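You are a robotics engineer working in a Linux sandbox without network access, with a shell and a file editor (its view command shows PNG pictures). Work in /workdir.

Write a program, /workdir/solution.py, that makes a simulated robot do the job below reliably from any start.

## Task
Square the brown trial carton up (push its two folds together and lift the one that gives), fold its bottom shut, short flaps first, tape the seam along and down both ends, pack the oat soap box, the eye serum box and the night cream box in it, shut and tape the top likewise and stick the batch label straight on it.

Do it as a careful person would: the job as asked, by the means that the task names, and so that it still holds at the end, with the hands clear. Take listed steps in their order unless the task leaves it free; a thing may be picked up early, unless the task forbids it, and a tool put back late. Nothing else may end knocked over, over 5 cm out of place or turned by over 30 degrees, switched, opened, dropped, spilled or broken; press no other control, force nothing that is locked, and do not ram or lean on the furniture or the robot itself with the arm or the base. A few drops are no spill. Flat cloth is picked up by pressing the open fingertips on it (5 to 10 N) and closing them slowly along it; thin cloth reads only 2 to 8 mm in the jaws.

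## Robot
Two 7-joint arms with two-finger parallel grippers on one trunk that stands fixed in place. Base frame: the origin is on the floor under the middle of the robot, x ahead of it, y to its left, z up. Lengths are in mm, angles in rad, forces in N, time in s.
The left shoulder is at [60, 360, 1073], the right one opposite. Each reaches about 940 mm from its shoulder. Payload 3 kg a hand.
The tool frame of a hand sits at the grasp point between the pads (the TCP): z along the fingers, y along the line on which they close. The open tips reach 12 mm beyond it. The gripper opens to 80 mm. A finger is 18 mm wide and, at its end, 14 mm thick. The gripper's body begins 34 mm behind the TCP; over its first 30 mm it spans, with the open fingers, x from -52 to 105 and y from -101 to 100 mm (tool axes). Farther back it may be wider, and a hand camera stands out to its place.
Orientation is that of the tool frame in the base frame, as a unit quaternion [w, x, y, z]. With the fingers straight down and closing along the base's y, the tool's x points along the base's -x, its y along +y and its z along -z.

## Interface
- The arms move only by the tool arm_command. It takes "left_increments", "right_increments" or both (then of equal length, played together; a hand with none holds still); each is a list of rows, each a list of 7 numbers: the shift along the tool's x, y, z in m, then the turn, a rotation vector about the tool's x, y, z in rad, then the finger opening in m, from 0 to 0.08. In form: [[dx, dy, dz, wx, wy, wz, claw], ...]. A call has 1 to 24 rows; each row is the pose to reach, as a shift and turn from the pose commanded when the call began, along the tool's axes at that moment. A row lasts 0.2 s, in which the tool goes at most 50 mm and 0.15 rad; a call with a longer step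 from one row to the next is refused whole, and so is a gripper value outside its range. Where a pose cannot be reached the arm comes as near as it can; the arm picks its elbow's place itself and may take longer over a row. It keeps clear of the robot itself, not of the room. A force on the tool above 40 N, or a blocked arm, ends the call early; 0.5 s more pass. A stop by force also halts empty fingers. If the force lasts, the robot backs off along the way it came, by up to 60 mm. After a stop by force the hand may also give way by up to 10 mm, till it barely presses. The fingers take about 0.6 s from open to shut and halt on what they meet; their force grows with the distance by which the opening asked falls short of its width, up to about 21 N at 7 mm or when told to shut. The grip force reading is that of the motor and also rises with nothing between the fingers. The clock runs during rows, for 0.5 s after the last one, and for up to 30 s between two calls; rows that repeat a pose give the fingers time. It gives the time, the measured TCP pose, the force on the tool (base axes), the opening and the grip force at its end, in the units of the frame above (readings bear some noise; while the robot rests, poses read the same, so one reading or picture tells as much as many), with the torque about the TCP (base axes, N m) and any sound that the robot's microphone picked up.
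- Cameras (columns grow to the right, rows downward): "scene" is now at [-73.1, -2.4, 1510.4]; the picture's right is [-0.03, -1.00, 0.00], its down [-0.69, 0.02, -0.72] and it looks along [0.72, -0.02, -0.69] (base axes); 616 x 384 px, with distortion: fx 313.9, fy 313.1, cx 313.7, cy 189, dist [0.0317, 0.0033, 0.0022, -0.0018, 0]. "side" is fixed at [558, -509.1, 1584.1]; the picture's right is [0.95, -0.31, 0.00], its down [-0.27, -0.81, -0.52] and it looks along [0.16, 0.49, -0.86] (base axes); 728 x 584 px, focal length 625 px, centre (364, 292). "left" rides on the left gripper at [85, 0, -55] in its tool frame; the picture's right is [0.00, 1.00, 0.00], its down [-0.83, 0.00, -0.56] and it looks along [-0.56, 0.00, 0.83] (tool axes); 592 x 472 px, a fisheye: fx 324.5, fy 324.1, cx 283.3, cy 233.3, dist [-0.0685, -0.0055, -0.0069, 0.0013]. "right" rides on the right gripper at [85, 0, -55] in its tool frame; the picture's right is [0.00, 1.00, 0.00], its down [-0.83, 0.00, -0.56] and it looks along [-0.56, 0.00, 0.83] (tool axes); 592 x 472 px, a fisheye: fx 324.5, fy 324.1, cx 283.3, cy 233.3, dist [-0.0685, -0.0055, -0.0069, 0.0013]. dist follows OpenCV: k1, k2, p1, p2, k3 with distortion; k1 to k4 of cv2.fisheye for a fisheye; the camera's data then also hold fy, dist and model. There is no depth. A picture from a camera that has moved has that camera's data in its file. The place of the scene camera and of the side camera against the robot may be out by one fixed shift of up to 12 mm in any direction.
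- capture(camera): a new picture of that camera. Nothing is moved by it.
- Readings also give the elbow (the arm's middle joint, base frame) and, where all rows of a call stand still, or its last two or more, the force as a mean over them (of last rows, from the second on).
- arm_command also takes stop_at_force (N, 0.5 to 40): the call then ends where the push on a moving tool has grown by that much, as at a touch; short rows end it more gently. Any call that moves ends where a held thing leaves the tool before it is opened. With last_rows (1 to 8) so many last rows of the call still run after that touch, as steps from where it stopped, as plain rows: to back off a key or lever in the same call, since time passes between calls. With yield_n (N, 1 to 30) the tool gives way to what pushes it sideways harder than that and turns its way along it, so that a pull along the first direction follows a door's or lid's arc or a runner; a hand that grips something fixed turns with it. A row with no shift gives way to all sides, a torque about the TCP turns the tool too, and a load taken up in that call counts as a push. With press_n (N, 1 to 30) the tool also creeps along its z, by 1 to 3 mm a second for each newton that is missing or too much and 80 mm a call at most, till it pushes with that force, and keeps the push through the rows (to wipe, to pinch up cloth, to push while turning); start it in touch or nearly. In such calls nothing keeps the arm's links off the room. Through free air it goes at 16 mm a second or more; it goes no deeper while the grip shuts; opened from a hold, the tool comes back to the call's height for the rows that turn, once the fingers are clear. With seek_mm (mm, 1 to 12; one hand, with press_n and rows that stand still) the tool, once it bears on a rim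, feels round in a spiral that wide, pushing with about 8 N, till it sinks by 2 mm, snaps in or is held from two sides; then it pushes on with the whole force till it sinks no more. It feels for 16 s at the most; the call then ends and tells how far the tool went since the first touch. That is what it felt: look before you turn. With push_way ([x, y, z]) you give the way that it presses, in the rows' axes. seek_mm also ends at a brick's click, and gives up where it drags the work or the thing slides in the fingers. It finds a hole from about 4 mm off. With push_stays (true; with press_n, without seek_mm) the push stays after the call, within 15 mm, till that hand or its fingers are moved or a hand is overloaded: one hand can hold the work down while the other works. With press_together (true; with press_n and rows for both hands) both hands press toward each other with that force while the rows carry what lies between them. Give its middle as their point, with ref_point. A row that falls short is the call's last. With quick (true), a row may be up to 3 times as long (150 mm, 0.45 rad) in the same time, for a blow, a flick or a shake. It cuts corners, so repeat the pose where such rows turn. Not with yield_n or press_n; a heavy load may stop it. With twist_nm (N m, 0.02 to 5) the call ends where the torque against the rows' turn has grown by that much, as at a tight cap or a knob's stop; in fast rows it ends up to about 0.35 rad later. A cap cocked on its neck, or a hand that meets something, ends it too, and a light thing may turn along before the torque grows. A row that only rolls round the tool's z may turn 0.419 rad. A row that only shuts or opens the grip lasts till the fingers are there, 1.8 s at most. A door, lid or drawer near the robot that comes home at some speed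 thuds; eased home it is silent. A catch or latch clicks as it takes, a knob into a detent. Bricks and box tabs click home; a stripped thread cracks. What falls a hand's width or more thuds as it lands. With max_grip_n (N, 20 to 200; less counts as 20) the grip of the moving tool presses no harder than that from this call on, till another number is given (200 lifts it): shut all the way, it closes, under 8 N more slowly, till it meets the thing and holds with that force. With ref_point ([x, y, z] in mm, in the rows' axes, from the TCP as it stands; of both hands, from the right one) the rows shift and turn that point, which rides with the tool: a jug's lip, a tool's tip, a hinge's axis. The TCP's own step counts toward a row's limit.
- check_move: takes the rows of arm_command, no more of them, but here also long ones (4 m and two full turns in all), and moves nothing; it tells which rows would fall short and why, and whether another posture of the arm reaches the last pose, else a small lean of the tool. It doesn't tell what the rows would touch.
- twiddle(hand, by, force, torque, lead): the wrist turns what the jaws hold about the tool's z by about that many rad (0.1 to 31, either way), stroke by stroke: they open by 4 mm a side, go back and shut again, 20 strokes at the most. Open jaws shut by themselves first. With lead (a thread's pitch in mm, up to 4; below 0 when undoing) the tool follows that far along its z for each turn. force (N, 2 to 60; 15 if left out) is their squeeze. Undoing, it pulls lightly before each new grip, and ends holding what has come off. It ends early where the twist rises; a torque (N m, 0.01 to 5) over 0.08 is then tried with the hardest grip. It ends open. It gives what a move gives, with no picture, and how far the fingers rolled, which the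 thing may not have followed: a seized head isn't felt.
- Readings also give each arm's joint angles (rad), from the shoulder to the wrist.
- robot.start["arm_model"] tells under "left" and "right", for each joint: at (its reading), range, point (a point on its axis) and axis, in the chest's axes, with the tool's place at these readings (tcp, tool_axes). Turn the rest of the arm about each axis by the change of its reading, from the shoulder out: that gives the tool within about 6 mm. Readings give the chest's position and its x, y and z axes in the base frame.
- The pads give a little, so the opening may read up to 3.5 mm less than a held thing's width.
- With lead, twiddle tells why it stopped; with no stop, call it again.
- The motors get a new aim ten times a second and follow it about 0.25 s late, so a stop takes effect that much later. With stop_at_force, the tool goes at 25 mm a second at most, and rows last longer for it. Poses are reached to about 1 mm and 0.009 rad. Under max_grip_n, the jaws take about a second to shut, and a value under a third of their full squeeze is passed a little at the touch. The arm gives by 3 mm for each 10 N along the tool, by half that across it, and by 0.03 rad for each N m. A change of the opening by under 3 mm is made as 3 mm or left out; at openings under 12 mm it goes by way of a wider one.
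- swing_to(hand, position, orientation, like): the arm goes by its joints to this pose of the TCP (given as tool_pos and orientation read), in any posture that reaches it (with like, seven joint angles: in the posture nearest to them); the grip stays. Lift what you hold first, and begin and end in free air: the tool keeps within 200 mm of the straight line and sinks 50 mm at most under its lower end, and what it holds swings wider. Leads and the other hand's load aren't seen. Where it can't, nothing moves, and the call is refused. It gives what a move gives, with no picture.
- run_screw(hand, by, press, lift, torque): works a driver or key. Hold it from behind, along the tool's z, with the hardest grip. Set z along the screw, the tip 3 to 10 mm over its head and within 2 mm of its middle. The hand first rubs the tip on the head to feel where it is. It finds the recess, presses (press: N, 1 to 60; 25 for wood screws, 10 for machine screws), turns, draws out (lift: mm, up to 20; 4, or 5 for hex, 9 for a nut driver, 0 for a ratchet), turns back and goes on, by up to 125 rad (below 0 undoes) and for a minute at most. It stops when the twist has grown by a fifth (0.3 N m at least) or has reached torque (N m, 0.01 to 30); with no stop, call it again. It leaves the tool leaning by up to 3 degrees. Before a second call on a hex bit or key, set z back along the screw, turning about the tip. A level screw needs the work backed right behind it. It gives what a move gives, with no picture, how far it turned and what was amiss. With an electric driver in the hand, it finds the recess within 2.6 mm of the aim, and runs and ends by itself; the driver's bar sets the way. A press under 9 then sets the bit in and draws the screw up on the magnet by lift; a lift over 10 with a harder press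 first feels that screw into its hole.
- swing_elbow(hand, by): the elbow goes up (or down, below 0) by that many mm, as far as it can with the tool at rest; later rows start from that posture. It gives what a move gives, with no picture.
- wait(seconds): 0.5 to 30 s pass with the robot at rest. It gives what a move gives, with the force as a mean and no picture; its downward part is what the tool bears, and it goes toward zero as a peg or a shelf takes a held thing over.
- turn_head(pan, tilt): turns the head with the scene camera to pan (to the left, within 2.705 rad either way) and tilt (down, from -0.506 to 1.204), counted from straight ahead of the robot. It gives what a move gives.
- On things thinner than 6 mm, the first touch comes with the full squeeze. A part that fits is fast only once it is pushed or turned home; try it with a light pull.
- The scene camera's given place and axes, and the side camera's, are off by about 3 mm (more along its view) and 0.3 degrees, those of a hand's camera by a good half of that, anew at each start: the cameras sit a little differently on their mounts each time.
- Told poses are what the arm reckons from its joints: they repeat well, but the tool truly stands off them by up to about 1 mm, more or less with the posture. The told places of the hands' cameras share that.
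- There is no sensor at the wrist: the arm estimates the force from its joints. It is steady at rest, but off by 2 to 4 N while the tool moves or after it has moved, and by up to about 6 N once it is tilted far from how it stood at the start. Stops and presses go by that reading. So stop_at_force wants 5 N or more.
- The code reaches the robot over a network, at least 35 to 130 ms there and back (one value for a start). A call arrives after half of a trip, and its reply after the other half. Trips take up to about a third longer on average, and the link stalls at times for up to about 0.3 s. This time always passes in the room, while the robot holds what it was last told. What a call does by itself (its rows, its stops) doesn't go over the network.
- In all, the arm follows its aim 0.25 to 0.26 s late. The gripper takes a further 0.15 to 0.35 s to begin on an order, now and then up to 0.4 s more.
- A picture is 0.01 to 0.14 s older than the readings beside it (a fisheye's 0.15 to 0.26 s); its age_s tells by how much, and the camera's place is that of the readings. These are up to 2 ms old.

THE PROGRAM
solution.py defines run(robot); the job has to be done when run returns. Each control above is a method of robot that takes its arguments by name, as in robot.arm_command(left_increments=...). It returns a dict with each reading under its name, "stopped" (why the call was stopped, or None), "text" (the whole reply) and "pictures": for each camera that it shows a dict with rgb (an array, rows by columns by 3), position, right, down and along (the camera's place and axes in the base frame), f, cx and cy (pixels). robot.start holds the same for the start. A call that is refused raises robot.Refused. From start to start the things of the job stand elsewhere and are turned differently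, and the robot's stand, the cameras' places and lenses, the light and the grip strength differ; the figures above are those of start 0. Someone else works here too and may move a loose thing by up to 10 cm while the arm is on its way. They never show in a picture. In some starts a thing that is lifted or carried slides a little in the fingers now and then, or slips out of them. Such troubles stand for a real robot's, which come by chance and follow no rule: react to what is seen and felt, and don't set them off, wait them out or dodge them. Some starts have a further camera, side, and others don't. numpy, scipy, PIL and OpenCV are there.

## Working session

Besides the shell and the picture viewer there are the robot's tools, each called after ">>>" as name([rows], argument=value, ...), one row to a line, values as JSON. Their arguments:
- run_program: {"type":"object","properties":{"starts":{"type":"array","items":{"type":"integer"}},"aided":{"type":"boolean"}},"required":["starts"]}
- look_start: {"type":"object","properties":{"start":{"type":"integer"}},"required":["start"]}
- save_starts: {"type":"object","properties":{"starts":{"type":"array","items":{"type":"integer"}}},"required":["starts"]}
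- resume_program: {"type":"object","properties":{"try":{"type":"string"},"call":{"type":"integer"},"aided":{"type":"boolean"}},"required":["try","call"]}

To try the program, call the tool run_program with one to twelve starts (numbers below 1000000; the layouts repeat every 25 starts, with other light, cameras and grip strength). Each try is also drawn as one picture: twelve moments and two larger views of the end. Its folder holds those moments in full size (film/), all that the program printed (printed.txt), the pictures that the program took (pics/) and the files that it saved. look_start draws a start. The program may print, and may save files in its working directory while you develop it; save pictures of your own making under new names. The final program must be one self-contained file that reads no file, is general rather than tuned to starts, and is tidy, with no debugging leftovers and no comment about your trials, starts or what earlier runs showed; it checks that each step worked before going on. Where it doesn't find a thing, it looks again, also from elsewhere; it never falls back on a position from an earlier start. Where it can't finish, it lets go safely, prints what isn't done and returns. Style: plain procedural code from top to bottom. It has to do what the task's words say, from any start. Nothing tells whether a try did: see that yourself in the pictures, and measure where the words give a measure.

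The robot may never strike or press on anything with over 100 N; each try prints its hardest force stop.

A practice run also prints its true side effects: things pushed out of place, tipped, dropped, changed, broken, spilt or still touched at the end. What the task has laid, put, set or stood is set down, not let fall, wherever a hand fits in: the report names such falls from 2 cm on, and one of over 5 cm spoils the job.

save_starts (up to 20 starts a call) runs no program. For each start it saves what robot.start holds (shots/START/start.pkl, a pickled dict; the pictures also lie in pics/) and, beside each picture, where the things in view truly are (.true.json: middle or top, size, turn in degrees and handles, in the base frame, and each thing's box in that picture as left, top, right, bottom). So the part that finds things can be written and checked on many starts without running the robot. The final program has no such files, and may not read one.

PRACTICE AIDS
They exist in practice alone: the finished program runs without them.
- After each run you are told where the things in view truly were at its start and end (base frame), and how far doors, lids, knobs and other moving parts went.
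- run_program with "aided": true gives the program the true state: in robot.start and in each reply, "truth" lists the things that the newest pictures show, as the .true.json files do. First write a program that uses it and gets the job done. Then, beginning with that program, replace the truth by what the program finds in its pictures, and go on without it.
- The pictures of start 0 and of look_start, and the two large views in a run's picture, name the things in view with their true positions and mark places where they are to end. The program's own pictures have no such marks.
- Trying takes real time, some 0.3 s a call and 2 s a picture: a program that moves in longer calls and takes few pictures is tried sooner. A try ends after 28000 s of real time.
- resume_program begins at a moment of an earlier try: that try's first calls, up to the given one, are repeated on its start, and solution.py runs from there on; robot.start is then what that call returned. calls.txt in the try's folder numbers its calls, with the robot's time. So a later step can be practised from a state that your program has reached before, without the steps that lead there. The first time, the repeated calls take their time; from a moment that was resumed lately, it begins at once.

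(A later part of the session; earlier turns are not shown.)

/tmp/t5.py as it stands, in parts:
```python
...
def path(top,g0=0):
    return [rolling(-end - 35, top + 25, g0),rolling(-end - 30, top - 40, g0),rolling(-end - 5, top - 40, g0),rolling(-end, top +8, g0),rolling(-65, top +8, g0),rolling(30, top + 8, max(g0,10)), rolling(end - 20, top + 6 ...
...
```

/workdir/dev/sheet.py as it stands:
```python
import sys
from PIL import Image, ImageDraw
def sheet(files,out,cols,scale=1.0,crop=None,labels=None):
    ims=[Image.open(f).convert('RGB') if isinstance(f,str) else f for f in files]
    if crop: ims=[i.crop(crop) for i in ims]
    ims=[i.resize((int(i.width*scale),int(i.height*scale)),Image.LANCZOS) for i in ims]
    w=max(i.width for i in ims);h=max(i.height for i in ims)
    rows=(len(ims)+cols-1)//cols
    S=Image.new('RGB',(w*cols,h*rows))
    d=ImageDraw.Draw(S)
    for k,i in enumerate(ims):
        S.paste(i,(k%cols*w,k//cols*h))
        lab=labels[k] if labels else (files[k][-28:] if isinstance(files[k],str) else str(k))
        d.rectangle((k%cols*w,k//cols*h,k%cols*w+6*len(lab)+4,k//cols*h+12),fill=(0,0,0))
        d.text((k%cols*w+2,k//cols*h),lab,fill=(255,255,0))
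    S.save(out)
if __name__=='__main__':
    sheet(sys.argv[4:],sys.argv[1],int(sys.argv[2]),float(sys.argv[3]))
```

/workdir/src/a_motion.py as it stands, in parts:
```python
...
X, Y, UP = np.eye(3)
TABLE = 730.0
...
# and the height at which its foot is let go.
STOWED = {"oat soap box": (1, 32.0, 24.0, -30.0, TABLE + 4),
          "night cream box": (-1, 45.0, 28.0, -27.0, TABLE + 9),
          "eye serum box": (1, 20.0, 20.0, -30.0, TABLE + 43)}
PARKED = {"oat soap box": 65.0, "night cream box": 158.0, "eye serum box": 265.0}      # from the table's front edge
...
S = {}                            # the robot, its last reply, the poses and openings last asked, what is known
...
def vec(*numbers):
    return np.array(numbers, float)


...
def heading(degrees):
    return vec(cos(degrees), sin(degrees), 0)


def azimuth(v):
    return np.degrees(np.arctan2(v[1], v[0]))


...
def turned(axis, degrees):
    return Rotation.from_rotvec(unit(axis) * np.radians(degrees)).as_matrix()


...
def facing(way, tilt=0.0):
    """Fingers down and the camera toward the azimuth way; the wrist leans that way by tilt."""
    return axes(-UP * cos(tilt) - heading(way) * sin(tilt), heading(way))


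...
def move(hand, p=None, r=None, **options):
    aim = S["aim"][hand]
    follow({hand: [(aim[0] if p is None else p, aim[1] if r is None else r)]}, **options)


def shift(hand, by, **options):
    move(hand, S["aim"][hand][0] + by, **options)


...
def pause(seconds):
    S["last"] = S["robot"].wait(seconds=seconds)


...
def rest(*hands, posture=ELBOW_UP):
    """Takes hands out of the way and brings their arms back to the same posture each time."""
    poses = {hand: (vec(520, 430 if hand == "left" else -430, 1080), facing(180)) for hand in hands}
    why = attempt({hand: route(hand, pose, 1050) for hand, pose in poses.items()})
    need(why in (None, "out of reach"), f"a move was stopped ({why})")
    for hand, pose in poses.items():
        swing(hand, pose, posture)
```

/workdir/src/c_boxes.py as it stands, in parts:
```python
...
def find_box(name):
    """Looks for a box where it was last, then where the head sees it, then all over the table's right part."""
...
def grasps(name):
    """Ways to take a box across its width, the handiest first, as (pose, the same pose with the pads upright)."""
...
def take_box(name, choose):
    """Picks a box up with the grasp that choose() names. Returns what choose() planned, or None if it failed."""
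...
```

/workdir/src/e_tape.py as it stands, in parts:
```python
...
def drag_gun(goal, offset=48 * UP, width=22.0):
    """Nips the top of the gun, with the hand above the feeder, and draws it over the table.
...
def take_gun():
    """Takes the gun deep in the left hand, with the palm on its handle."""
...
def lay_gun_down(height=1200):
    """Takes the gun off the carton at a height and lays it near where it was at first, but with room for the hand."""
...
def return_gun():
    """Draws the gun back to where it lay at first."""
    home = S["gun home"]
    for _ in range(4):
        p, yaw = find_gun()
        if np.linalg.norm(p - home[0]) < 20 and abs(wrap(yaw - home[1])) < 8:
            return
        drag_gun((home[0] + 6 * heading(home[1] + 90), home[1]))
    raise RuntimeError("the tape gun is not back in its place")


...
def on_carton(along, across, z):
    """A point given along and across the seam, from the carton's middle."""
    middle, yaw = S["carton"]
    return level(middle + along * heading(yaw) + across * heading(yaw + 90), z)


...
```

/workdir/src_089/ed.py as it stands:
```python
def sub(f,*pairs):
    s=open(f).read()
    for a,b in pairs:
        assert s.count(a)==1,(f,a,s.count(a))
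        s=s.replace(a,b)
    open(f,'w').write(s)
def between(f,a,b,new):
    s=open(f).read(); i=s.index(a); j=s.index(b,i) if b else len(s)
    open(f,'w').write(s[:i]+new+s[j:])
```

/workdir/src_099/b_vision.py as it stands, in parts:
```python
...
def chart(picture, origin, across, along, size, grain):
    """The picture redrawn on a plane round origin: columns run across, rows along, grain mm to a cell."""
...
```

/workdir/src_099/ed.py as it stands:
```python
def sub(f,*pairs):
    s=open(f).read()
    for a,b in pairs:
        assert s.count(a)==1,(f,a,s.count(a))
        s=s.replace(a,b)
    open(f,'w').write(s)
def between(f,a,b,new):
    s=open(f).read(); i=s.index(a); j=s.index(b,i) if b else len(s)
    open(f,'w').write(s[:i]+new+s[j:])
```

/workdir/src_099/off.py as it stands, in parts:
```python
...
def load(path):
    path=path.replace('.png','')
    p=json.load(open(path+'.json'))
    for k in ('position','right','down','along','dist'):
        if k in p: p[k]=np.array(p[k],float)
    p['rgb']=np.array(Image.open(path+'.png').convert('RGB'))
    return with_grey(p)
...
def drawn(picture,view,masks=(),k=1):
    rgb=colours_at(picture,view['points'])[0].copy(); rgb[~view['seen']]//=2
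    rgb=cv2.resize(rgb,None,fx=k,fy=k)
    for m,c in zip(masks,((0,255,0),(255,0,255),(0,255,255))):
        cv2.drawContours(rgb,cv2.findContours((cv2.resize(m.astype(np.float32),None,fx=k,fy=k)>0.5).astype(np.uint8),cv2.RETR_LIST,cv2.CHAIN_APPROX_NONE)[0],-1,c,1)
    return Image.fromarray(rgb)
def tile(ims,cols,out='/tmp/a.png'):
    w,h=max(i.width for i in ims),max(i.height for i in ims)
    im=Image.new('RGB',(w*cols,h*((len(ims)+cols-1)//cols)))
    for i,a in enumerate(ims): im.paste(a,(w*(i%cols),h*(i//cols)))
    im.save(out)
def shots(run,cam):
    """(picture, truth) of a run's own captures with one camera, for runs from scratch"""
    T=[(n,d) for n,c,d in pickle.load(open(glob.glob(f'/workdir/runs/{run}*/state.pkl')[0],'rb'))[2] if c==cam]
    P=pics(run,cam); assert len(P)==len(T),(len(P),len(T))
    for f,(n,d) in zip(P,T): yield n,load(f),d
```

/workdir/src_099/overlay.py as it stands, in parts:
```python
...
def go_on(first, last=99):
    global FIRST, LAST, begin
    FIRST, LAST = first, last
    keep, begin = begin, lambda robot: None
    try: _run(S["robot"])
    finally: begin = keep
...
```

```bash
cd /workdir; for d in runs/100_*; do echo == $d; grep -E "DROP|TROUBLE|Error|!!" $d/log.txt | cut -c1-200 | uniq | head -8; done; cat /tmp/parksim.out
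```

```text
== runs/100_start0
DROP A home [717.9 443.3] feeder [690.2 314.7] -> ([685.0, 264.0, 841.0], 77.0, 90) ([685.0, 264.0, 841.0], 77.0, 90) ([701.0, 315.0, 767.0], -90.0, 0) ([675.0, 315.0, 805.0], -90.0, 0)
   !! 71 ['left hand out of reach, approached as far as the arm can: row 7 (row 7: the arm is stretched; short by 19.0 mm and 0.0 rad)']
   !! 74 ['left hand out of reach, approached as far as the arm can: row 6 (row 6: the arm is stretched; short by 34.0 mm and 0.0 rad)']
    TROUBLE g a move was stopped (out of reach) 74
   !! 76 ['left hand out of reach, approached as far as the arm can: row 4 (row 4: the arm is stretched; short by 15.0 mm and 0.0 rad)']
   !! 88 ['left hand out of reach, approached as far as the arm can: row 7 (row 7: the arm is stretched; short by 19.0 mm and 0.0 rad)']
   !! 91 ['left hand out of reach, approached as far as the arm can: row 6 (row 6: the arm is stretched; short by 36.0 mm and 0.0 rad)']
    TROUBLE g a move was stopped (out of reach) 91
== runs/100_start11
DROP C home [716.7 644. ] feeder [689.5 515.6] -> ([801.0, 539.0, 813.0], -38.0, 90) ([801.0, 539.0, 813.0], -38.0, 90) ([701.0, 515.0, 767.0], -90.0, 0) ([675.0, 515.0, 805.0], -90.0, 0)
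    TROUBLE g the tape gun was not found 67
    TROUBLE g the tape gun was not found 95
    TROUBLE g the tape gun was not found 123
    TROUBLE g the tape gun was not found 151
    TROUBLE g the tape gun was not found 179
    raise RuntimeError(f"the {what} was not found")
RuntimeError: the tape gun was not found
== runs/100_start18
DROP B home [717.3 595.2] feeder [690.6 466.2] -> ([533.0, 297.0, 756.0], -21.0, 11) ([533.0, 297.0, 756.0], -21.0, 11) ([701.0, 465.0, 767.0], -90.0, 0) ([675.0, 465.0, 805.0], -90.0, 0)
    TROUBLE g the tape gun was not found 67
    TROUBLE g the tape gun was not found 95
    TROUBLE g the tape gun was not found 123
    TROUBLE g the tape gun was not found 151
    TROUBLE g the tape gun was not found 179
    raise RuntimeError(f"the {what} was not found")
RuntimeError: the tape gun was not found
== runs/100_start22
DROP B home [767.1 491.9] feeder [774.3 347.2] -> None None ([785.0, 351.0, 767.0], -81.0, 0) ([759.0, 347.0, 805.0], -81.0, 0)
    TROUBLE g the tape gun was not found 67
    TROUBLE g the tape gun was not found 95
    TROUBLE g the tape gun was not found 123
    TROUBLE g the tape gun was not found 151
    TROUBLE g the tape gun was not found 179
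    raise RuntimeError(f"the {what} was not found")
RuntimeError: the tape gun was not found
== runs/100_start3
DROP C home [768.7 493. ] feeder [741.5 349.1] -> ([708.0, 488.0, 757.0], 39.0, 175) ([708.0, 488.0, 757.0], 39.0, 175) ([751.0, 350.0, 767.0], -87.0, 0) ([725.0, 349.0, 805.0], -87.0, 0)
DROP B home [768.7 493. ] feeder [741.1 348.6] -> None None ([751.0, 350.0, 767.0], -87.0, 0) ([725.0, 349.0, 805.0], -87.0, 0)
    TROUBLE g the tape gun was not found 147
    TROUBLE g the tape gun was not found 175
    TROUBLE g the tape gun was not found 203
    TROUBLE g the tape gun was not found 231
    TROUBLE g the tape gun was not found 259
    raise RuntimeError(f"the {what} was not found")
== runs/100_start7
DROP C home [716.9 594.8] feeder [727.2 452.6] -> ([720.0, 481.0, 835.0], 1.0, 1) ([720.0, 481.0, 835.0], 1.0, 1) ([739.0, 451.0, 767.0], -94.0, 0) ([713.0, 452.0, 805.0], -94.0, 0)
    TROUBLE g the batch label was not found 64
    TROUBLE g the batch label was not found 89
    TROUBLE g the batch label was not found 114
    TROUBLE g the batch label was not found 139
    TROUBLE g the batch label was not found 164
    raise RuntimeError(f"the {what} was not found")
RuntimeError: the batch label was not found
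```

```bash
cd /workdir/src; cat /tmp/parksim.out
cat > /tmp/e.py <<'E'
from ed import *
sub('e_tape.py',('''            return
        drag_gun((home[0] + 6 * heading(home[1] + 90), home[1]))
''','''            return
        if p[1] < S["feeder"][0][1]:
            take_gun()
            lay_gun_down(1110)
        else:
            drag_gun((home[0] + 6 * heading(home[1] + 90), home[1]))
'''),('"""Draws the gun back to where it lay at first."""','"""Draws the gun back to where it lay at first, after carrying it over the feeder if it has fallen beyond that."""'))
E
PYTHONPATH=. python3 /tmp/e.py; grep -c "> take_box" ../runs/099_start306/log.txt;  grep -n "> take_box" ../runs/099_start306/log.txt; PEEK=1 ./mk.py dev 'go_on(10,14)' 099_start306 take_box#7
```

```text
8
7:> take_box @14 t=18
11:> take_box @25 t=34
16:> take_box @38 t=56
21:> take_box @51 t=79
208:> take_box @384 t=867
217:> take_box @407 t=908
227:> take_box @430 t=950
236:> take_box @453 t=987
resume 099_start306 call 453
```

>>> resume_program(try="099_start306", call=453, aided=true)

```text
start 306: the program ran to its end; ended at 1278 s after 133 calls; force stops 0; side effects: none; picture: runs/101_start306/film.png
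truly, at the start (base frame, mm): brown trial carton middle [649.0, 132.0, 732.0], turned -83.0 degrees; oat soap box middle [705.0, -218.0, 745.0], turned 170.0 degrees; brown trial carton inside top [604.0, 127.0, 808.0], turned -83.0 degrees; eye serum box middle [660.0, -355.0, 747.0], turned 44.0 degrees; night cream box middle [872.0, -130.0, 750.0], turned 46.0 degrees; batch label middle [710.0, 342.0, 805.0], turned -87.0 degrees; label feeder middle [736.0, 343.0, 767.0], turned -87.0 degrees; brown trial carton back bottom flap middle [578.0, -27.0, 741.0], turned to 0.0 degrees (shut 90.0, open 0.0); brown trial carton back wall middle [666.0, -17.0, 741.0], turned to 178.0 degrees (shut 90.0, open 0.0); brown trial carton left wall middle [645.0, 167.0, 738.0], turned to 2.0 degrees (shut 90.0, open 0.0); brown trial carton left bottom flap middle [560.0, 157.0, 738.0], turned to 0.0 degrees (shut 90.0, open 0.0); brown trial carton left top flap middle [729.0, 177.0, 738.0], turned to 0.0 degrees (shut 90.0, open 0.0); blue tape gun middle [764.0, 519.0, 759.0], turned 10.0 degrees; brown trial carton back top flap middle [754.0, -7.0, 741.0], turned to 0.0 degrees (shut 90.0, open 0.0); brown trial carton front bottom flap middle [560.0, 122.0, 732.0], turned to 0.0 degrees (shut 90.0, open 0.0); brown trial carton front top flap middle [737.0, 142.0, 732.0], turned to 0.0 degrees (shut 90.0, open 0.0)
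truly, at the end (base frame, mm): brown trial carton middle [705.0, 0.0, 782.0], turned -140.0 degrees; oat soap box middle [631.0, 82.0, 749.0], turned -49.0 degrees; brown trial carton inside top [656.0, 58.0, 738.0], turned -140.0 degrees; eye serum box middle [638.0, 74.0, 786.0], turned 131.0 degrees; night cream box middle [683.0, 23.0, 754.0], turned -48.0 degrees; batch label middle [710.0, 342.0, 805.0], turned -87.0 degrees; brown trial carton back top flap middle [620.0, 95.0, 861.0], turned to 43.1 degrees (shut 90.0, open 0.0); brown trial carton front top flap middle [688.0, 20.0, 861.0], turned to 43.6 degrees (shut 90.0, open 0.0); label feeder middle [736.0, 343.0, 767.0], turned -87.0 degrees; brown trial carton right top flap middle [598.0, 10.0, 829.0], turned to 90.6 degrees (shut 90.0, open 0.0); brown trial carton left top flap middle [711.0, 104.0, 831.0], turned to 87.7 degrees (shut 90.0, open 0.0); brown trial carton back wall middle [603.0, 114.0, 782.0], turned to 91.4 degrees (shut 90.0, open 0.0); brown trial carton right wall middle [569.0, -15.0, 782.0], turned to 88.6 degrees (shut 90.0, open 0.0); blue tape gun middle [772.0, 552.0, 759.0], turned 11.0 degrees
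truly, parts that move: brown trial carton back bottom flap turns from 90 (shut) to 0 (open) degrees: 0 at the start, -74.7 to 90.3 on the way, 90.2 at the end; brown trial carton back wall turns from 90 (shut) to 0 (open) degrees: 178 at the start, 45 to 178 on the way, 91.4 at the end; brown trial carton left wall turns from 90 (shut) to 0 (open) degrees: 2 at the start, 2 to 135 on the way, 88.6 at the end; brown trial carton left bottom flap turns from 90 (shut) to 0 (open) degrees: 0 at the start, 0 to 148.5 on the way, 89.9 at the end; brown trial carton left top flap turns from 90 (shut) to 0 (open) degrees: 0 at the start, 0 to 146.3 on the way, 87.7 at the end; brown trial carton back top flap turns from 90 (shut) to 0 (open) degrees: 0 at the start, -76 to 78.2 on the way, 43.1 at the end; brown trial carton front bottom flap turns from 90 (shut) to 0 (open) degrees: 0 at the start, -76 to 90.3 on the way, 90.1 at the end; brown trial carton front top flap turns from 90 (shut) to 0 (open) degrees: 0 at the start, -73.4 to 79 on the way, 43.6 at the end
The carton is packed, taped and labelled.
END @586 t=1277.9 real=299
```

```bash
cd /workdir; grep -vE "^    (T|fit)" runs/101_start306/log.txt | cut -c1-170 | head -50; grep -E "^ *4(5[89]|6[0-9]|7[0-2]) " runs/101_start306/joints.txt | sed 's/ arm_command.*|//' | cut -c1-100 | head -3; awk '$1>490 && $1<515' runs/101_start306/joints.txt | sed 's/ [a-z_]* .*|//' | cut -c1-100
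```

```text
STEP 10 pack the oat soap box @453 t=995
    inside oat soap box []
> take_box @459 t=1004
    box oat soap box None true ([574.0, -430.0, 745.0], 172.0, 0)
    box oat soap box None true ([574.0, -430.0, 745.0], 172.0, 0)
    box oat soap box (array([ 577.6, -427.6]), 171, 52.0) true ([574.0, -430.0, 745.0], 172.0, 0)
    inside oat soap box []
> take_box @479 t=1039
    box oat soap box (array([ 573.6, -430.3]), 172, 52.0) true ([574.0, -430.0, 745.0], 172.0, 0)
    grip 14.0
> stow @486 t=1051
    [set] @494 r [638.   73.5 766.7] e[-1.   0.5 -0. ] F[-0.9 -2.5  2.1] g50.5
    inside oat soap box [1764, 1566]
STEP 11 pack the night cream box @502 t=1092
    inside night cream box []
> take_box @508 t=1100
    box night cream box (array([ 737.9, -437.8]), 82, 52.0) true ([739.0, -437.0, 750.0], -7.0, 0)
    grip 13.3
> stow @515 t=1111
    [set] @522 r [671.6  35.4 779.8] e[-0.1 -0.2 -0.2] F[-1.5 -1.3 -0.1] g49.0
    inside night cream box [996, 895]
STEP 12 pack the eye serum box @529 t=1140
    inside eye serum box []
> take_box @535 t=1148
    box eye serum box (array([ 828.1, -440.6]), 174, 34.0) true ([829.0, -440.0, 747.0], -6.0, 0)
    grip 17.6
> stow @542 t=1160
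    [set] @550 r [640.3  72.5 808.5] e[0.2 0.2 0.5] F[-0.6 -1.8  3.1] g33.0
    inside eye serum box [1242, 940]
STEP 13 fold the top shut @558 t=1198
    [deep] @570 l [718.7 110.6 814. ] e[-2.6 -4.2  3.4] F[-3.5 -4.2  6.7] g0.0
    [deep] @570 r [585.7   0.6 813.9] e[0.8 2.  3.3] F[3.8 4.6 3.8] g0.0
    [long] @577 l [622.8  92.  853.8] e[ 1.2 -1.7  6.5] F[ 2.1 -0.4 10.3] g0.0
    [long] @577 r [682.5  23.6 853.1] e[-2.2  3.9  5.8] F[-5.2  2.1 12. ] g0.0
The carton is packed, taped and labelled.
END @586 t=1277.9 real=299
459 [ 599.5 -154.2  975.4] [  -2   12   24  119   -6   50 -176] [ 202 -332 1366]
460 [ 540.6 -178.1  878.6] [  11   13   11  151    5  -14 -188] [ 206 -317 1362]
461 wait [ 519.8  429.9 1080.2] [ -9 -14   0 133   0  61  -9] [  61  360 1400] | [ 540.6 -178.3  878
491 [639.3  73.  975.1] [ 44  43 -22  74  45  79  63] [ 275 -193 1253]
492 [639.   73.1 854.8] [ 44  52 -20  75  49  70  56] [ 293 -174 1207]
493 [639.   73.  794.6] [ 43  58 -18  73  50  66  54] [ 305 -169 1175]
494 [638.   73.5 766.7] [ 43  61 -19  71  52  65  53] [ 307 -163 1156]
495 [638.9  73.4 766.7] [ 43  61 -19  71  52  65  53] [ 308 -164 1155]
496 [638.7  73.1 975.2] [ 45  43 -23  74  46  79  62] [ 273 -190 1253]
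497 [ 613.    62.1 1193.1] [ 47  21 -14  74  10  77 -54] [ 204 -235 1338]
498 [ 594.7   54.8 1217.9] [  48   11   -8   88  -13   65 -136] [ 163 -262 1367]
499 [ 594.8   54.9 1217.8] [  48   11   -8   88  -13   65 -136] [ 163 -262 1367]
501 [ 594.8   54.8 1217.9] [  48   11   -8   88  -13   65 -136] [ 163 -262 1367]
503 [ 593.6   57.3 1218. ] [  48   12   -8   87  -13   65 -135] [ 164 -261 1366]
504 [ 593.6   57.3 1218. ] [  48   12   -8   87  -13   65 -135] [ 164 -261 1366]
506 [ 593.6   57.3 1218. ] [  48   12   -8   87  -13   65 -135] [ 164 -261 1366]
508 [ 740.7 -437.8  974.7] [  13   31  -24   92   14   60 -188] [ 290 -341 1304]
509 [ 674.2 -429.   869.5] [  -1   25   -3  129   17   -1 -193] [ 268 -367 1325]
510 [ 674.6 -428.9  869.3] [  -1   25   -3  129   17   -1 -193] [ 268 -367 1325]
512 [ 693.7 -431.3  824.5] [  -4   33   -1  124   11   -4 -188] [ 302 -377 1292]
513 [ 720.7 -435.2  771.1] [  -5   44    0  115    9   -6 -187] [ 337 -384 1244]
514 [ 720.7 -435.4  771.1] [  -5   44    0  115    9   -6 -187] [ 337 -384 1244]
```

```bash
cd /workdir/src; cat /tmp/parksim.out; cat > /tmp/code.py <<'E'
n = "oat soap box"
rest("right"); find_box(n)
take_box(n, lambda name: grasps(name)[0])
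p, r = S["aim"]["right"]
move("right", vec(690, -250, 880), facing(azimuth(r[:, 0])), step=25)
r = S["aim"]["right"][1]
move("right", vec(690, -250, 815), turned(r[:, 0], 58) @ r, step=15)
move("right", claw=80); pause(1); S["held"]["right"] = None
shift("right", 120 * UP)
find_box(n)
keep = stow
def stow(name):
    c = S["carton"]
    S["carton"] = on_carton(0, 4 * STOWED[name][0], TABLE), c[1]
    keep(name)
    S["carton"] = c
go_on(10, 16)
E
PEEK=0 ./mk.py dev "$(cat /tmp/code.py)" 099_start306 take_box#7
```

```text
20/0 front 556 edge -365 cream 0, soap 0, serum* 31, serum 0 stow [31, 51, 39] t 4.1
22/0 front 598 edge -533 soap 0, cream 0, serum* 41, serum 10 stow [31, 51, 39] t 3.8
19/1 front 561 edge -370 soap 0, cream!, cream 0, pull, serum* 6, serum 0 stow [31, 51, 39] t 6.4 LONG
22/1 front 604 edge -539 soap 0, cream!, cream 0, pull, serum*!, serum 23 stow [31, 51, 39] t 4.7 LONG
19/2 front 556 edge -378 soap!, soap 0, cream!, cream!, cream 0, serum!, serum 12 stow [31, 51, 39] t 10.9 LONG
24/2 front 548 edge -453 soap 0, cream 0, pull, serum*!, pull, serum* 10, serum 0 stow [31, 51, 39] t 4.6 LONG
5/3 front 545 edge -554 serum 0, cream 0, soap!, soap!, soap!, soap 0 stow [31, 51, 39] t 7.1 LONG
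20/4 front 561 edge -357 cream!, cream 0, soap 0, serum*!, serum* 30, serum 0 stow [31, 51, 39] t 7.5 LONG
22/4 front 600 edge -530 soap!, soap 0, cream 0, pull, serum*!, serum 20 stow [31, 51, 39] t 4.6 LONG
22/5 front 589 edge -530 soap!, soap 0, cream!, cream 0, serum* 41, serum 10 stow [31, 51, 39] t 6.9 LONG
11/6 front 566 edge -362 soap!, soap 0, cream 0, pull, serum* 20, serum 0 stow [31, 51, 39] t 5.2 LONG
16/8 front 545 edge -518 soap!, soap 12, cream!, cream!, cream!, cream 0, serum 0 stow [31, 51, 39] t 11.5 LONG
20/8 front 562 edge -362 cream 0, soap 0, serum* 31, serum!, serum!, serum!, serum!, serum 0 stow [31, 51, 39] t 7.8 LONG
14/9 front 596 edge -579 soap!, soap 0, cream!, cream 0, serum!, serum 12 stow [31, 51, 39] t 6.9 LONG
10/10 front 546 edge -412 cream 0, serum 0, pull, soap*-, pull, soap* 0, soap!, soap!, soap 0 stow [31, 51, 39] t 6.7 LONG
11/10 front 558 edge -367 soap 0, cream!, cream!, cream 0, pull, serum*!, serum!, serum 0 stow [31, 51, 39] t 8.5 LONG
4/11 front 548 edge -368 soap!, soap 0, serum!, serum!, serum 0, cream!, cream 0 stow [31, 51, 39] t 6.2 LONG
10/11 front 553 edge -412 cream 0, serum!, serum!, serum 10, soap!, pull, soap* 0, soap!, soap 0 stow [31, 51, 39] t 7.0 LONG
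19/11 front 557 edge -369 soap 0, cream!, cream!, cream 0, pull, serum* 41, serum 0 stow [31, 51, 39] t 8.5 LONG
20/11 front 552 edge -363 cream!, cream 0, soap!, soap 0, serum* 31, serum 0 stow [31, 51, 39] t 6.6 LONG
resume 099_start306 call 453
```

>>> resume_program(try="099_start306", call=453, aided=true)

```text
start 306: the program ran to its end; ended at 1030 s after 21 calls; force stops 0; side effects: tc soap is still touched; tc carton right top is still touched; picture: runs/102_start306/film.png
truly, at the start (base frame, mm): brown trial carton middle [649.0, 132.0, 732.0], turned -83.0 degrees; oat soap box middle [705.0, -218.0, 745.0], turned 170.0 degrees; brown trial carton inside top [604.0, 127.0, 808.0], turned -83.0 degrees; eye serum box middle [660.0, -355.0, 747.0], turned 44.0 degrees; night cream box middle [872.0, -130.0, 750.0], turned 46.0 degrees; batch label middle [710.0, 342.0, 805.0], turned -87.0 degrees; label feeder middle [736.0, 343.0, 767.0], turned -87.0 degrees; brown trial carton back bottom flap middle [578.0, -27.0, 741.0], turned to 0.0 degrees (shut 90.0, open 0.0); brown trial carton back wall middle [666.0, -17.0, 741.0], turned to 178.0 degrees (shut 90.0, open 0.0); brown trial carton left wall middle [645.0, 167.0, 738.0], turned to 2.0 degrees (shut 90.0, open 0.0); brown trial carton left bottom flap middle [560.0, 157.0, 738.0], turned to 0.0 degrees (shut 90.0, open 0.0); brown trial carton left top flap middle [729.0, 177.0, 738.0], turned to 0.0 degrees (shut 90.0, open 0.0); blue tape gun middle [764.0, 519.0, 759.0], turned 10.0 degrees; brown trial carton back top flap middle [754.0, -7.0, 741.0], turned to 0.0 degrees (shut 90.0, open 0.0); brown trial carton front bottom flap middle [560.0, 122.0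, 732.0], turned to 0.0 degrees (shut 90.0, open 0.0); brown trial carton front top flap middle [737.0, 142.0, 732.0], turned to 0.0 degrees (shut 90.0, open 0.0)
truly, at the end (base frame, mm): brown trial carton middle [707.0, -3.0, 782.0], turned -141.0 degrees; oat soap box middle [688.0, -254.0, 820.0], turned 171.0 degrees; brown trial carton inside top [658.0, 56.0, 738.0], turned -141.0 degrees; eye serum box middle [829.0, -440.0, 747.0], turned -6.0 degrees; night cream box middle [739.0, -437.0, 750.0], turned -7.0 degrees; batch label middle [710.0, 342.0, 805.0], turned -87.0 degrees; brown trial carton front top flap middle [722.0, -22.0, 863.0], turned to -39.1 degrees (shut 90.0, open 0.0); brown trial carton right wall middle [570.0, -15.0, 782.0], turned to 88.4 degrees (shut 90.0, open 0.0); brown trial carton right top flap middle [571.0, -15.0, 867.0], turned to 1.4 degrees (shut 90.0, open 0.0); brown trial carton right bottom flap middle [599.0, 9.0, 736.0], turned to 89.9 degrees (shut 90.0, open 0.0); brown trial carton front bottom flap middle [683.0, 26.0, 732.0], turned to 90.2 degrees (shut 90.0, open 0.0); brown trial carton back bottom flap middle [631.0, 84.0, 732.0], turned to 90.2 degrees (shut 90.0, open 0.0); brown trial carton left bottom flap middle [715.0, 101.0, 736.0], turned to 89.9 degrees (shut 90.0, open 0.0); brown trial carton back wall middle [607.0, 114.0, 782.0], turned to 91.6 degrees (shut 90.0, open 0.0); brown trial carton back top flap middle [591.0, 133.0, 862.0], turned to -40.5 degrees (shut 90.0, open 0.0); brown trial carton left wall middle [744.0, 125.0, 782.0], turned to 88.4 degrees (shut 90.0, open 0.0)
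truly, parts that move: brown trial carton back bottom flap turns from 90 (shut) to 0 (open) degrees: 0 at the start, 0 to 90.2 on the way, 90.2 at the end; brown trial carton back wall turns from 90 (shut) to 0 (open) degrees: 178 at the start, 91.6 to 178 on the way, 91.6 at the end; brown trial carton left wall turns from 90 (shut) to 0 (open) degrees: 2 at the start, 2 to 88.4 on the way, 88.4 at the end; brown trial carton left bottom flap turns from 90 (shut) to 0 (open) degrees: 0 at the start, 0 to 89.9 on the way, 89.9 at the end; brown trial carton left top flap turns from 90 (shut) to 0 (open) degrees: 0 at the start, 0 to 0 on the way, 0 at the end; brown trial carton back top flap turns from 90 (shut) to 0 (open) degrees: 0 at the start, -40.7 to 0 on the way, -40.5 at the end; brown trial carton front bottom flap turns from 90 (shut) to 0 (open) degrees: 0 at the start, 0 to 90.2 on the way, 90.2 at the end; brown trial carton front top flap turns from 90 (shut) to 0 (open) degrees: 0 at the start, -39.2 to 0 on the way, -39.1 at the end

END @474 t=1030.4 real=34
```

```bash
cd /workdir/src; tail -12 ../runs/102_start306/log.txt | cut -c1-160; sed -i 's/turned(r\[:, 0\], 58)/turned(r[:, 0], -58)/; s/vec(690, -250, 815)/vec(690, -250, 822)/' /tmp/code.py; PEEK=0 ./mk.py dev "$(cat /tmp/code.py)" 099_start306 take_box#7
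```

```text
    box oat soap box (array([ 577.8, -428.2]), 171, 52.0) true ([574.0, -430.0, 745.0], 172.0, 0)
    grip 17.9
   !! 474 stopped in row 8 (right hand): the arm was blocked (forearm on something outside); the commanded pose is now the measured one
DEV EXC 474     ~~~~~~^^^^^^^^^^^^^^^^^^^^^^^^^^^^^^^^^^^^^^^^^^^^^^^^^^^^^^^^^^^^^^^^^^^^^^^^^^^^^^^
  File "solution.py", line 226, in follow
    need(why is None, f"a move was stopped ({why})")
    ~~~~^^^^^^^^^^^^^^^^^^^^^^^^^^^^^^^^^^^^^^^^^^^^
  File "solution.py", line 171, in need
    raise RuntimeError(trouble)
RuntimeError: a move was stopped (stopped in row 8 (right hand): the arm was blocked (forearm on something outside); the commanded pose is now the measured one)

END @474 t=1030.4 real=34
resume 099_start306 call 453
```

>>> resume_program(try="099_start306", call=453, aided=true)

```text
start 306: the program ran to its end; ended at 1547 s after 261 calls; force stops 0; side effects: none; picture: runs/103_start306/film.png
truly, at the start (base frame, mm): brown trial carton middle [649.0, 132.0, 732.0], turned -83.0 degrees; oat soap box middle [705.0, -218.0, 745.0], turned 170.0 degrees; brown trial carton inside top [604.0, 127.0, 808.0], turned -83.0 degrees; eye serum box middle [660.0, -355.0, 747.0], turned 44.0 degrees; night cream box middle [872.0, -130.0, 750.0], turned 46.0 degrees; batch label middle [710.0, 342.0, 805.0], turned -87.0 degrees; label feeder middle [736.0, 343.0, 767.0], turned -87.0 degrees; brown trial carton back bottom flap middle [578.0, -27.0, 741.0], turned to 0.0 degrees (shut 90.0, open 0.0); brown trial carton back wall middle [666.0, -17.0, 741.0], turned to 178.0 degrees (shut 90.0, open 0.0); brown trial carton left wall middle [645.0, 167.0, 738.0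], turned to 2.0 degrees (shut 90.0, open 0.0); brown trial carton left bottom flap middle [560.0, 157.0, 738.0], turned to 0.0 degrees (shut 90.0, open 0.0); brown trial carton left top flap middle [729.0, 177.0, 738.0], turned to 0.0 degrees (shut 90.0, open 0.0); blue tape gun middle [764.0, 519.0, 759.0], turned 10.0 degrees; brown trial carton back top flap middle [754.0, -7.0, 741.0], turned to 0.0 degrees (shut 90.0, open 0.0); brown trial carton front bottom flap middle [560.0, 122.0, 732.0], turned to 0.0 degrees (shut 90.0, open 0.0); brown trial carton front top flap middle [737.0, 142.0, 732.0], turned to 0.0 degrees (shut 90.0, open 0.0)
truly, at the end (base frame, mm): brown trial carton middle [783.0, 0.0, 782.0], turned -91.0 degrees; oat soap box middle [673.0, -1.0, 748.0], turned -1.0 degrees; eye serum box middle [684.0, -1.0, 793.0], turned 179.0 degrees; night cream box middle [756.0, -1.0, 754.0], turned -1.0 degrees; batch label middle [710.0, 342.0, 805.0], turned -87.0 degrees; brown trial carton back top flap middle [668.0, -1.0, 833.0], turned to 90.2 degrees (shut 90.0, open 0.0); label feeder middle [736.0, 343.0, 767.0], turned -87.0 degrees; brown trial carton front top flap middle [745.0, 1.0, 833.0], turned to 90.3 degrees (shut 90.0, open 0.0); brown trial carton right top flap middle [704.0, -74.0, 829.0], turned to 90.3 degrees (shut 90.0, open 0.0); brown trial carton left top flap middle [708.0, 74.0, 829.0], turned to 90.0 degrees (shut 90.0, open 0.0); brown trial carton back wall middle [629.0, 0.0, 782.0], turned to 91.3 degrees (shut 90.0, open 0.0); blue tape gun middle [772.0, 552.0, 759.0], turned 10.0 degrees
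truly, parts that move: brown trial carton back bottom flap turns from 90 (shut) to 0 (open) degrees: 0 at the start, 0 to 90.2 on the way, 90 at the end; brown trial carton back wall turns from 90 (shut) to 0 (open) degrees: 178 at the start, 91.3 to 178 on the way, 91.3 at the end; brown trial carton left wall turns from 90 (shut) to 0 (open) degrees: 2 at the start, 2 to 88.7 on the way, 88.6 at the end; brown trial carton left bottom flap turns from 90 (shut) to 0 (open) degrees: 0 at the start, 0 to 89.9 on the way, 89.7 at the end; brown trial carton left top flap turns from 90 (shut) to 0 (open) degrees: 0 at the start, 0 to 146.4 on the way, 90 at the end; brown trial carton back top flap turns from 90 (shut) to 0 (open) degrees: 0 at the start, -40.7 to 90.3 on the way, 90.2 at the end; brown trial carton front bottom flap turns from 90 (shut) to 0 (open) degrees: 0 at the start, 0 to 90.2 on the way, 90 at the end; brown trial carton front top flap turns from 90 (shut) to 0 (open) degrees: 0 at the start, -49.2 to 90.3 on the way, 90.3 at the end
The carton is packed, taped and labelled.
END @714 t=1547.3 real=664
```

```bash
cd /workdir; grep -vE "^    (T|fit|roller)" runs/103_start306/log.txt | cut -c1-150 | head -32
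```

```text
    box oat soap box None true ([574.0, -430.0, 745.0], 172.0, 0)
    box oat soap box (array([ 577.7, -427.2]), 172, 52.0) true ([574.0, -430.0, 745.0], 172.0, 0)
> take_box @465 t=1014
    box oat soap box (array([ 578.1, -428. ]), 171, 52.0) true ([574.0, -430.0, 745.0], 172.0, 0)
    grip 18.6
    box oat soap box (array([ 686.4, -234.3]), 172, 52.0) true ([682.0, -236.0, 745.0], 171.0, 0)
STEP 10 pack the oat soap box @480 t=1038
    inside oat soap box []
> take_box @487 t=1052
    box oat soap box (array([ 682.1, -236. ]), 171, 52.0) true ([682.0, -236.0, 745.0], 171.0, 0)
    grip 13.8
> stow @494 t=1064
    [set] @502 r [636.8  75.9 768.9] e[ 0.3 -0.1  0. ] F[-0.3 -0.9  0.5] g50.5
    inside oat soap box [1761, 1527]
STEP 11 pack the night cream box @510 t=1104
    inside night cream box []
> take_box @516 t=1112
    box night cream box (array([ 738.1, -437.9]), 83, 52.0) true ([739.0, -437.0, 750.0], -7.0, 0)
    grip 13.3
> stow @523 t=1123
    [set] @530 r [670.9  36.9 781.5] e[-0.1  0.9  1.5] F[-1.6 -1.3 -1.4] g49.0
    inside night cream box [1005, 852]
STEP 12 pack the eye serum box @537 t=1152
    inside eye serum box []
> take_box @543 t=1160
    box eye serum box (array([ 828.2, -440.6]), 174, 34.0) true ([829.0, -440.0, 747.0], -6.0, 0)
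    grip 17.8
> stow @550 t=1172
    [set] @558 r [635.   78.1 825. ] e[ 0.7 -0.3  0. ] F[-1.1 -0.9  2.1] g33.0
> slide_by_flap @564 t=1208
    [flap] @567 r [561.6  -5.9 898.7] e[-0.1  0.3  0.7] F[-0.8  0.2 -0.4] g3.5
    inside eye serum box [2358]
```

```bash
cd /workdir/src; cat > /tmp/e.py <<'E'
from ed import *
sub('a_motion.py',('(1, 32.0, 24.0, -30.0','(1, 30.0, 22.0, -30.0'),('(-1, 45.0, 28.0, -27.0','(-1, 44.0, 27.0, -27.0'),('(1, 20.0, 20.0, -30.0','(1, 16.0, 16.0, -30.0'))
E
PYTHONPATH=. python3 /tmp/e.py
cat > /tmp/code.py <<'E'
n = "oat soap box"
rest("right"); find_box(n)
take_box(n, lambda name: grasps(name)[0])
p, r = S["aim"]["right"]
move("right", vec(690, -250, 880), facing(azimuth(r[:, 0])), step=25)
r = S["aim"]["right"][1]
move("right", vec(690, -250, 835), turned(r[:, 0], -78) @ r, step=15)
move("right", claw=56); pause(0.5); move("right", claw=80); pause(1); S["held"]["right"] = None
shift("right", 120 * UP)
find_box(n)
go_on(10, 14)
E
PEEK=0 ./mk.py dev "$(cat /tmp/code.py)" 099_start306 take_box#7
```

```text
resume 099_start306 call 453
```

>>> resume_program(try="099_start306", call=453, aided=true)

```text
start 306: the program ran to its end; ended at 1337 s after 165 calls; force stops 0; side effects: none; picture: runs/104_start306/film.png
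truly, at the start (base frame, mm): brown trial carton middle [649.0, 132.0, 732.0], turned -83.0 degrees; oat soap box middle [705.0, -218.0, 745.0], turned 170.0 degrees; brown trial carton inside top [604.0, 127.0, 808.0], turned -83.0 degrees; eye serum box middle [660.0, -355.0, 747.0], turned 44.0 degrees; night cream box middle [872.0, -130.0, 750.0], turned 46.0 degrees; batch label middle [710.0, 342.0, 805.0], turned -87.0 degrees; label feeder middle [736.0, 343.0, 767.0], turned -87.0 degrees; brown trial carton back bottom flap middle [578.0, -27.0, 741.0], turned to 0.0 degrees (shut 90.0, open 0.0); brown trial carton back wall middle [666.0, -17.0, 741.0], turned to 178.0 degrees (shut 90.0, open 0.0); brown trial carton left wall middle [645.0, 167.0, 738.0], turned to 2.0 degrees (shut 90.0, open 0.0); brown trial carton left bottom flap middle [560.0, 157.0, 738.0], turned to 0.0 degrees (shut 90.0, open 0.0); brown trial carton left top flap middle [729.0, 177.0, 738.0], turned to 0.0 degrees (shut 90.0, open 0.0); blue tape gun middle [764.0, 519.0, 759.0], turned 10.0 degrees; brown trial carton back top flap middle [754.0, -7.0, 741.0], turned to 0.0 degrees (shut 90.0, open 0.0); brown trial carton front bottom flap middle [560.0, 122.0, 732.0], turned to 0.0 degrees (shut 90.0, open 0.0); brown trial carton front top flap middle [737.0, 142.0, 732.0], turned to 0.0 degrees (shut 90.0, open 0.0)
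truly, at the end (base frame, mm): brown trial carton middle [706.0, -3.0, 782.0], turned -140.0 degrees; oat soap box middle [635.0, 78.0, 749.0], turned -49.0 degrees; eye serum box middle [642.0, 68.0, 786.0], turned 131.0 degrees; night cream box middle [683.0, 22.0, 754.0], turned -49.0 degrees; batch label middle [710.0, 342.0, 805.0], turned -87.0 degrees; brown trial carton back top flap middle [622.0, 92.0, 861.0], turned to 43.0 degrees (shut 90.0, open 0.0); brown trial carton front top flap middle [690.0, 17.0, 861.0], turned to 43.7 degrees (shut 90.0, open 0.0); label feeder middle [736.0, 343.0, 767.0], turned -87.0 degrees; brown trial carton right top flap middle [599.0, 8.0, 829.0], turned to 89.8 degrees (shut 90.0, open 0.0); brown trial carton left top flap middle [713.0, 101.0, 831.0], turned to 87.9 degrees (shut 90.0, open 0.0); brown trial carton back wall middle [605.0, 112.0, 782.0], turned to 91.6 degrees (shut 90.0, open 0.0); brown trial carton right wall middle [570.0, -17.0, 782.0], turned to 88.4 degrees (shut 90.0, open 0.0); blue tape gun middle [772.0, 552.0, 759.0], turned 11.0 degrees
truly, parts that move: brown trial carton back bottom flap turns from 90 (shut) to 0 (open) degrees: 0 at the start, 0 to 90.2 on the way, 90.2 at the end; brown trial carton back wall turns from 90 (shut) to 0 (open) degrees: 178 at the start, 91.5 to 178 on the way, 91.6 at the end; brown trial carton left wall turns from 90 (shut) to 0 (open) degrees: 2 at the start, 2 to 88.4 on the way, 88.4 at the end; brown trial carton left bottom flap turns from 90 (shut) to 0 (open) degrees: 0 at the start, 0 to 89.9 on the way, 89.9 at the end; brown trial carton left top flap turns from 90 (shut) to 0 (open) degrees: 0 at the start, 0 to 148.5 on the way,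 87.9 at the end; brown trial carton back top flap turns from 90 (shut) to 0 (open) degrees: 0 at the start, -40.7 to 78.1 on the way, 43 at the end; brown trial carton front bottom flap turns from 90 (shut) to 0 (open) degrees: 0 at the start, 0 to 90.2 on the way, 90.1 at the end; brown trial carton front top flap turns from 90 (shut) to 0 (open) degrees: 0 at the start, -50 to 79.2 on the way, 43.7 at the end
The carton is packed, taped and labelled.
END @618 t=1337.2 real=382
```

```bash
cd /workdir; grep -vE "^    (T|fit|roller)" runs/104_start306/log.txt | cut -c1-150 | head -40
```

```text
    box oat soap box None true ([574.0, -430.0, 745.0], 172.0, 0)
    box oat soap box (array([ 577.7, -427.2]), 172, 52.0) true ([574.0, -430.0, 745.0], 172.0, 0)
> take_box @465 t=1014
    box oat soap box (array([ 577.8, -428.1]), 171, 52.0) true ([574.0, -430.0, 745.0], 172.0, 0)
    grip 17.9
    box oat soap box (array([ 693. , -212.1]), -9, 52.0) true ([689.0, -213.0, 745.0], 171.0, 0)
STEP 10 pack the oat soap box @482 t=1042
    inside oat soap box []
> take_box @489 t=1056
    box oat soap box (array([ 692.6, -211.3]), 170, 52.0) true ([689.0, -213.0, 745.0], 171.0, 0)
> take_box @493 t=1064
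    box oat soap box (array([ 693.1, -211.9]), 170, 52.0) true ([689.0, -213.0, 745.0], 171.0, 0)
    grip 18.3
    park oat soap box [ 693.1 -211.9  751. ] lean [  0.   0. -57.] -> [ 621. -441.  730.]
    box oat soap box (array([ 621.4, -437.9]), 171, 52.0) true ([618.0, -440.0, 745.0], 172.0, 0)
    inside oat soap box []
> take_box @513 t=1101
    box oat soap box (array([ 617.6, -440.5]), 172, 52.0) true ([618.0, -440.0, 745.0], 172.0, 0)
    grip 14.2
> stow @520 t=1113
    [set] @528 r [640.7  71.6 765. ] e[0.1 0.3 0. ] F[-0.9 -1.7 -0.5] g50.5
    inside oat soap box [1784, 1586]
STEP 11 pack the night cream box @536 t=1153
    inside night cream box []
> take_box @542 t=1162
    box night cream box (array([ 738.1, -438.2]), 82, 52.0) true ([739.0, -437.0, 750.0], -7.0, 0)
    grip 13.2
> stow @549 t=1173
    [set] @556 r [672.1  34.  780.4] e[0.2 0.2 0.4] F[-1.1 -0.2 -0.8] g49.0
    inside night cream box [1012, 906]
STEP 12 pack the eye serum box @563 t=1202
    inside eye serum box []
> take_box @569 t=1210
    box eye serum box (array([ 828.1, -440.3]), 174, 34.0) true ([829.0, -440.0, 747.0], -6.0, 0)
    grip 17.7
> stow @576 t=1223
    [set] @584 r [644.   66.3 809.6] e[-0.3 -0.3 -0. ] F[-0.3 -1.3  1.6] g33.0
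    inside eye serum box [1257, 978]
STEP 13 fold the top shut @592 t=1262
    [deep] @604 l [721.5 109.1 814.2] e[-1.6 -3.3  3.6] F[-2.  -2.9  5.2] g0.0
```

```bash
cd /workdir; cat > /tmp/st.py <<'E'
import re,glob,pickle,zlib,numpy as np
np.set_printoptions(precision=1,suppress=True,linewidth=200)
for d in sorted(glob.glob('/workdir/runs/099_*')+glob.glob('/workdir/runs/089_*')):
    step=0; E={1:[],10:[]}; prev=''; F=[]
    for l in open(d+'/log.txt'):
        if l.startswith('STEP'): step=int(l.split()[1])
        m=re.search(r'box .* \(array\(\[\s*(\S+?)\s*,\s*(\S+?)\s*\]\).*true \(\[(\S+), (\S+), ',l)
        if m and 'take_box' in prev: E[1 if step==1 else 10].append([float(m[1])-float(m[3]),float(m[2])-float(m[4])])
        m=re.search(r'inside \[(\S+), (\S+), ',l); n=re.search(r'fit \[\s*(\S+)\s+(\S+)',prev)
        if m and n and 10<=step<=12: F.append([float(n[1])-float(m[1]),float(n[2])-float(m[2])])
        prev=l
    ce=pickle.loads(zlib.decompress(pickle.load(open(d+'/state.pkl','rb'))[1][-1][2])).get('camera error')
    if E[10]: print(d[-12:],'park',np.mean(E[1],0),'pack',np.mean(E[10],0),'carton',np.mean(F,0) if F else None,'corr',ce)
E
python3 /tmp/st.py
```

```text
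s/089_start0 park [-3. -2.] pack [-0.5 -0.5] carton [-1.4  0.4] corr [ 3.7 -3.2  1.4]
089_start101 park [-0.8  2.5] pack [ 0.4 -0.5] carton [-1.6 -0.5] corr [-0.8 -1.4 -0.3]
089_start105 park [1.  0.9] pack [-0.5 -0.8] carton [-3.1 -1.4] corr [ 0.9 -3.   0.4]
089_start203 park [ 1.4 -2.2] pack [ 0.2 -0.1] carton [0.  0.8] corr [ 2.1 -2.1  0.8]
089_start207 park [1.7 3.2] pack [-2.  -0.3] carton [-3.3 -0.2] corr [-0.1 -1.8 -0. ]
089_start208 park [2.4 2.5] pack [-0.8 -0.2] carton [-2.4  0.1] corr [ 0.4 -4.   0.1]
089_start209 park [ 1.3 -0.3] pack [-0.9  0.2] carton [-1.3  0.6] corr [-1.5 -3.  -0.6]
089_start211 park [3.7 1.1] pack [-0.2 -0.5] carton [-2.  -1.3] corr [ 4.1 -2.   1.6]
089_start215 park [-1.2 -0.6] pack [-0.9 -0.1] carton [-1.8 -0.3] corr [ 5.2 -0.6  2. ]
099_start302 park [0.9 0.3] pack [-1.6 -0.3] carton [-0.5 -0.8] corr [ 4.7 -2.7  1.8]
099_start304 park [0.8 2.1] pack [-1.2 -0.4] carton [-1.9 -1.4] corr [-1.2  0.4 -0.5]
099_start306 park [2.3 0.3] pack [ 0.  -0.6] carton [-3.7 -1.1] corr [ 1.3 -2.4  0.5]
099_start310 park [1.1 2.6] pack [-0.3 -0.1] carton [-2.2 -0.7] corr [ 1.1 -2.   0.4]
099_start313 park [1.9 1.8] pack [ 0.2 -1.8] carton [-0.9 -0.9] corr [ 1.8 -3.4  0.7]
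099_start316 park [2.  1.7] pack [-1.1 -0.2] carton [-1.3 -0.4] corr [ 2.  -4.6  0.8]
099_start317 park [1.5 1.8] pack [-0.1  0.6] carton [-1.4  0.7] corr [ 2.  -0.9  0.7]
099_start318 park [0.3 2.9] pack [-0.6 -0.6] carton [-1.2 -0.7] corr [ 1.1 -0.7  0.4]
099_start319 park [-0.8  1.6] pack [-0.4 -0.3] carton [-1.9 -0.5] corr [ 1.8 -1.5  0.7]
099_start320 park [1. 1.] pack [ 0.  -0.6] carton [-1.8 -0.4] corr [ 2.8 -1.9  1.1]
099_start324 park [2.5 2.3] pack [-0.7 -1. ] carton [-2.5  0.2] corr [-0.3  0.  -0.1]
```

```bash
cd /workdir; cat > /tmp/v.py <<'E'
import sys; sys.path.insert(0,'/workdir/src')
from off import *
ims=[]
for s in (302,304,310,313,316,317,319,320,324):
    L=list(shots(f'099_start{s}','right'))
    n,p,d=L[-1]
    v=chart(p,vec(705,d['inside']['top'][1] if 'top' in d['inside'] else d['inside']['centre'][1],835.5),-Y,-X,(150,110),0.75)
    ims.append(drawn(p,v)); print(s,d['batch label'].get('centre'),d['batch label']['yaw'],d['batch label'].get('tilt'),d['C']['centre'],d['C']['yaw'])
tile(ims,3)
E
python3 /tmp/v.py; cat /tmp/legs.py | head -30
```

```text
302 [675.0, -22.0, 835.0] 179.0 0 [783.0, -24.0, 782.0] -91.0
304 [673.0, 23.0, 835.0] 179.0 0 [783.0, 22.0, 782.0] -91.0
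310 [675.0, 2.0, 835.0] 179.0 0 [784.0, 0.0, 782.0] -92.0
313 [676.0, 29.0, 835.0] 180.0 0 [783.0, 27.0, 782.0] -91.0
316 [676.0, 2.0, 835.0] 179.0 0 [784.0, -1.0, 782.0] -92.0
317 [674.0, 1.0, 835.0] 180.0 0 [783.0, 0.0, 782.0] -90.0
319 [677.0, 28.0, 835.0] 179.0 0 [784.0, 23.0, 782.0] -92.0
320 [673.0, 33.0, 835.0] 180.0 0 [783.0, 30.0, 782.0] -91.0
324 [672.0, 4.0, 835.0] -180.0 0 [783.0, 0.0, 782.0] -90.0
exec(open('/workdir/src/off.py').read())
import re
ims=[]
for run in sys.argv[1:]:
    log=open(glob.glob(f'/workdir/runs/{run}/log.txt')[0]).read().split('\n')
    T=pickle.load(open(f'/workdir/runs/{run}/state.pkl','rb'))[2]
    P=[x for x in sorted(glob.glob(f'/workdir/runs/{run}/pics/*.png'),key=lambda x:int(x.split('/')[-1].split('_')[0])) if '/000_' not in x]
    assert len(P)==len(T),(len(P),len(T))
    at={n:f for (n,c,d),f in zip(T,P)}; ns=[n for n,c,d in T]
    out=[]
    for i,l in enumerate(log):
        if 'tape seen' in l and 'tape seen' not in log[i-1]:
            m=re.search(r'@(\d+).*mid \[\s*([-\d.]+)\s+([-\d.]+)\s+([-\d.]+)\s*\] az ([-\d.]+)',log[i-1])
            if not m: out.append('?'); continue
            n,x,y,z,az=map(float,m.groups()); k=ns.index(int(n))
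            az=wrap(az-39,180)+39
            hinge=BOTTOM_UP if z>830 else UPRIGHT
            r=[]
            for side,j in ((-1,2),(1,3)):
                pic=load(P[k+j])
                v=chart(pic,vec(x,y,hinge-30)+side*END*heading(az),heading(az+90),-UP,(60,50),0.5)
                band=v['red'][:,90:150].mean(1)-np.hstack([v['red'][:,:30],v['red'][:,-30:]]).mean(1)
                rows=np.flatnonzero(band[50:]>0.1)
                r.append(None if not len(rows) else float((rows[-1]+50)*0.5-20+1.5))
                ims.append(drawn(pic,v))
            out.append(r)
    print(run,out)
tile(ims[:32],8)
```

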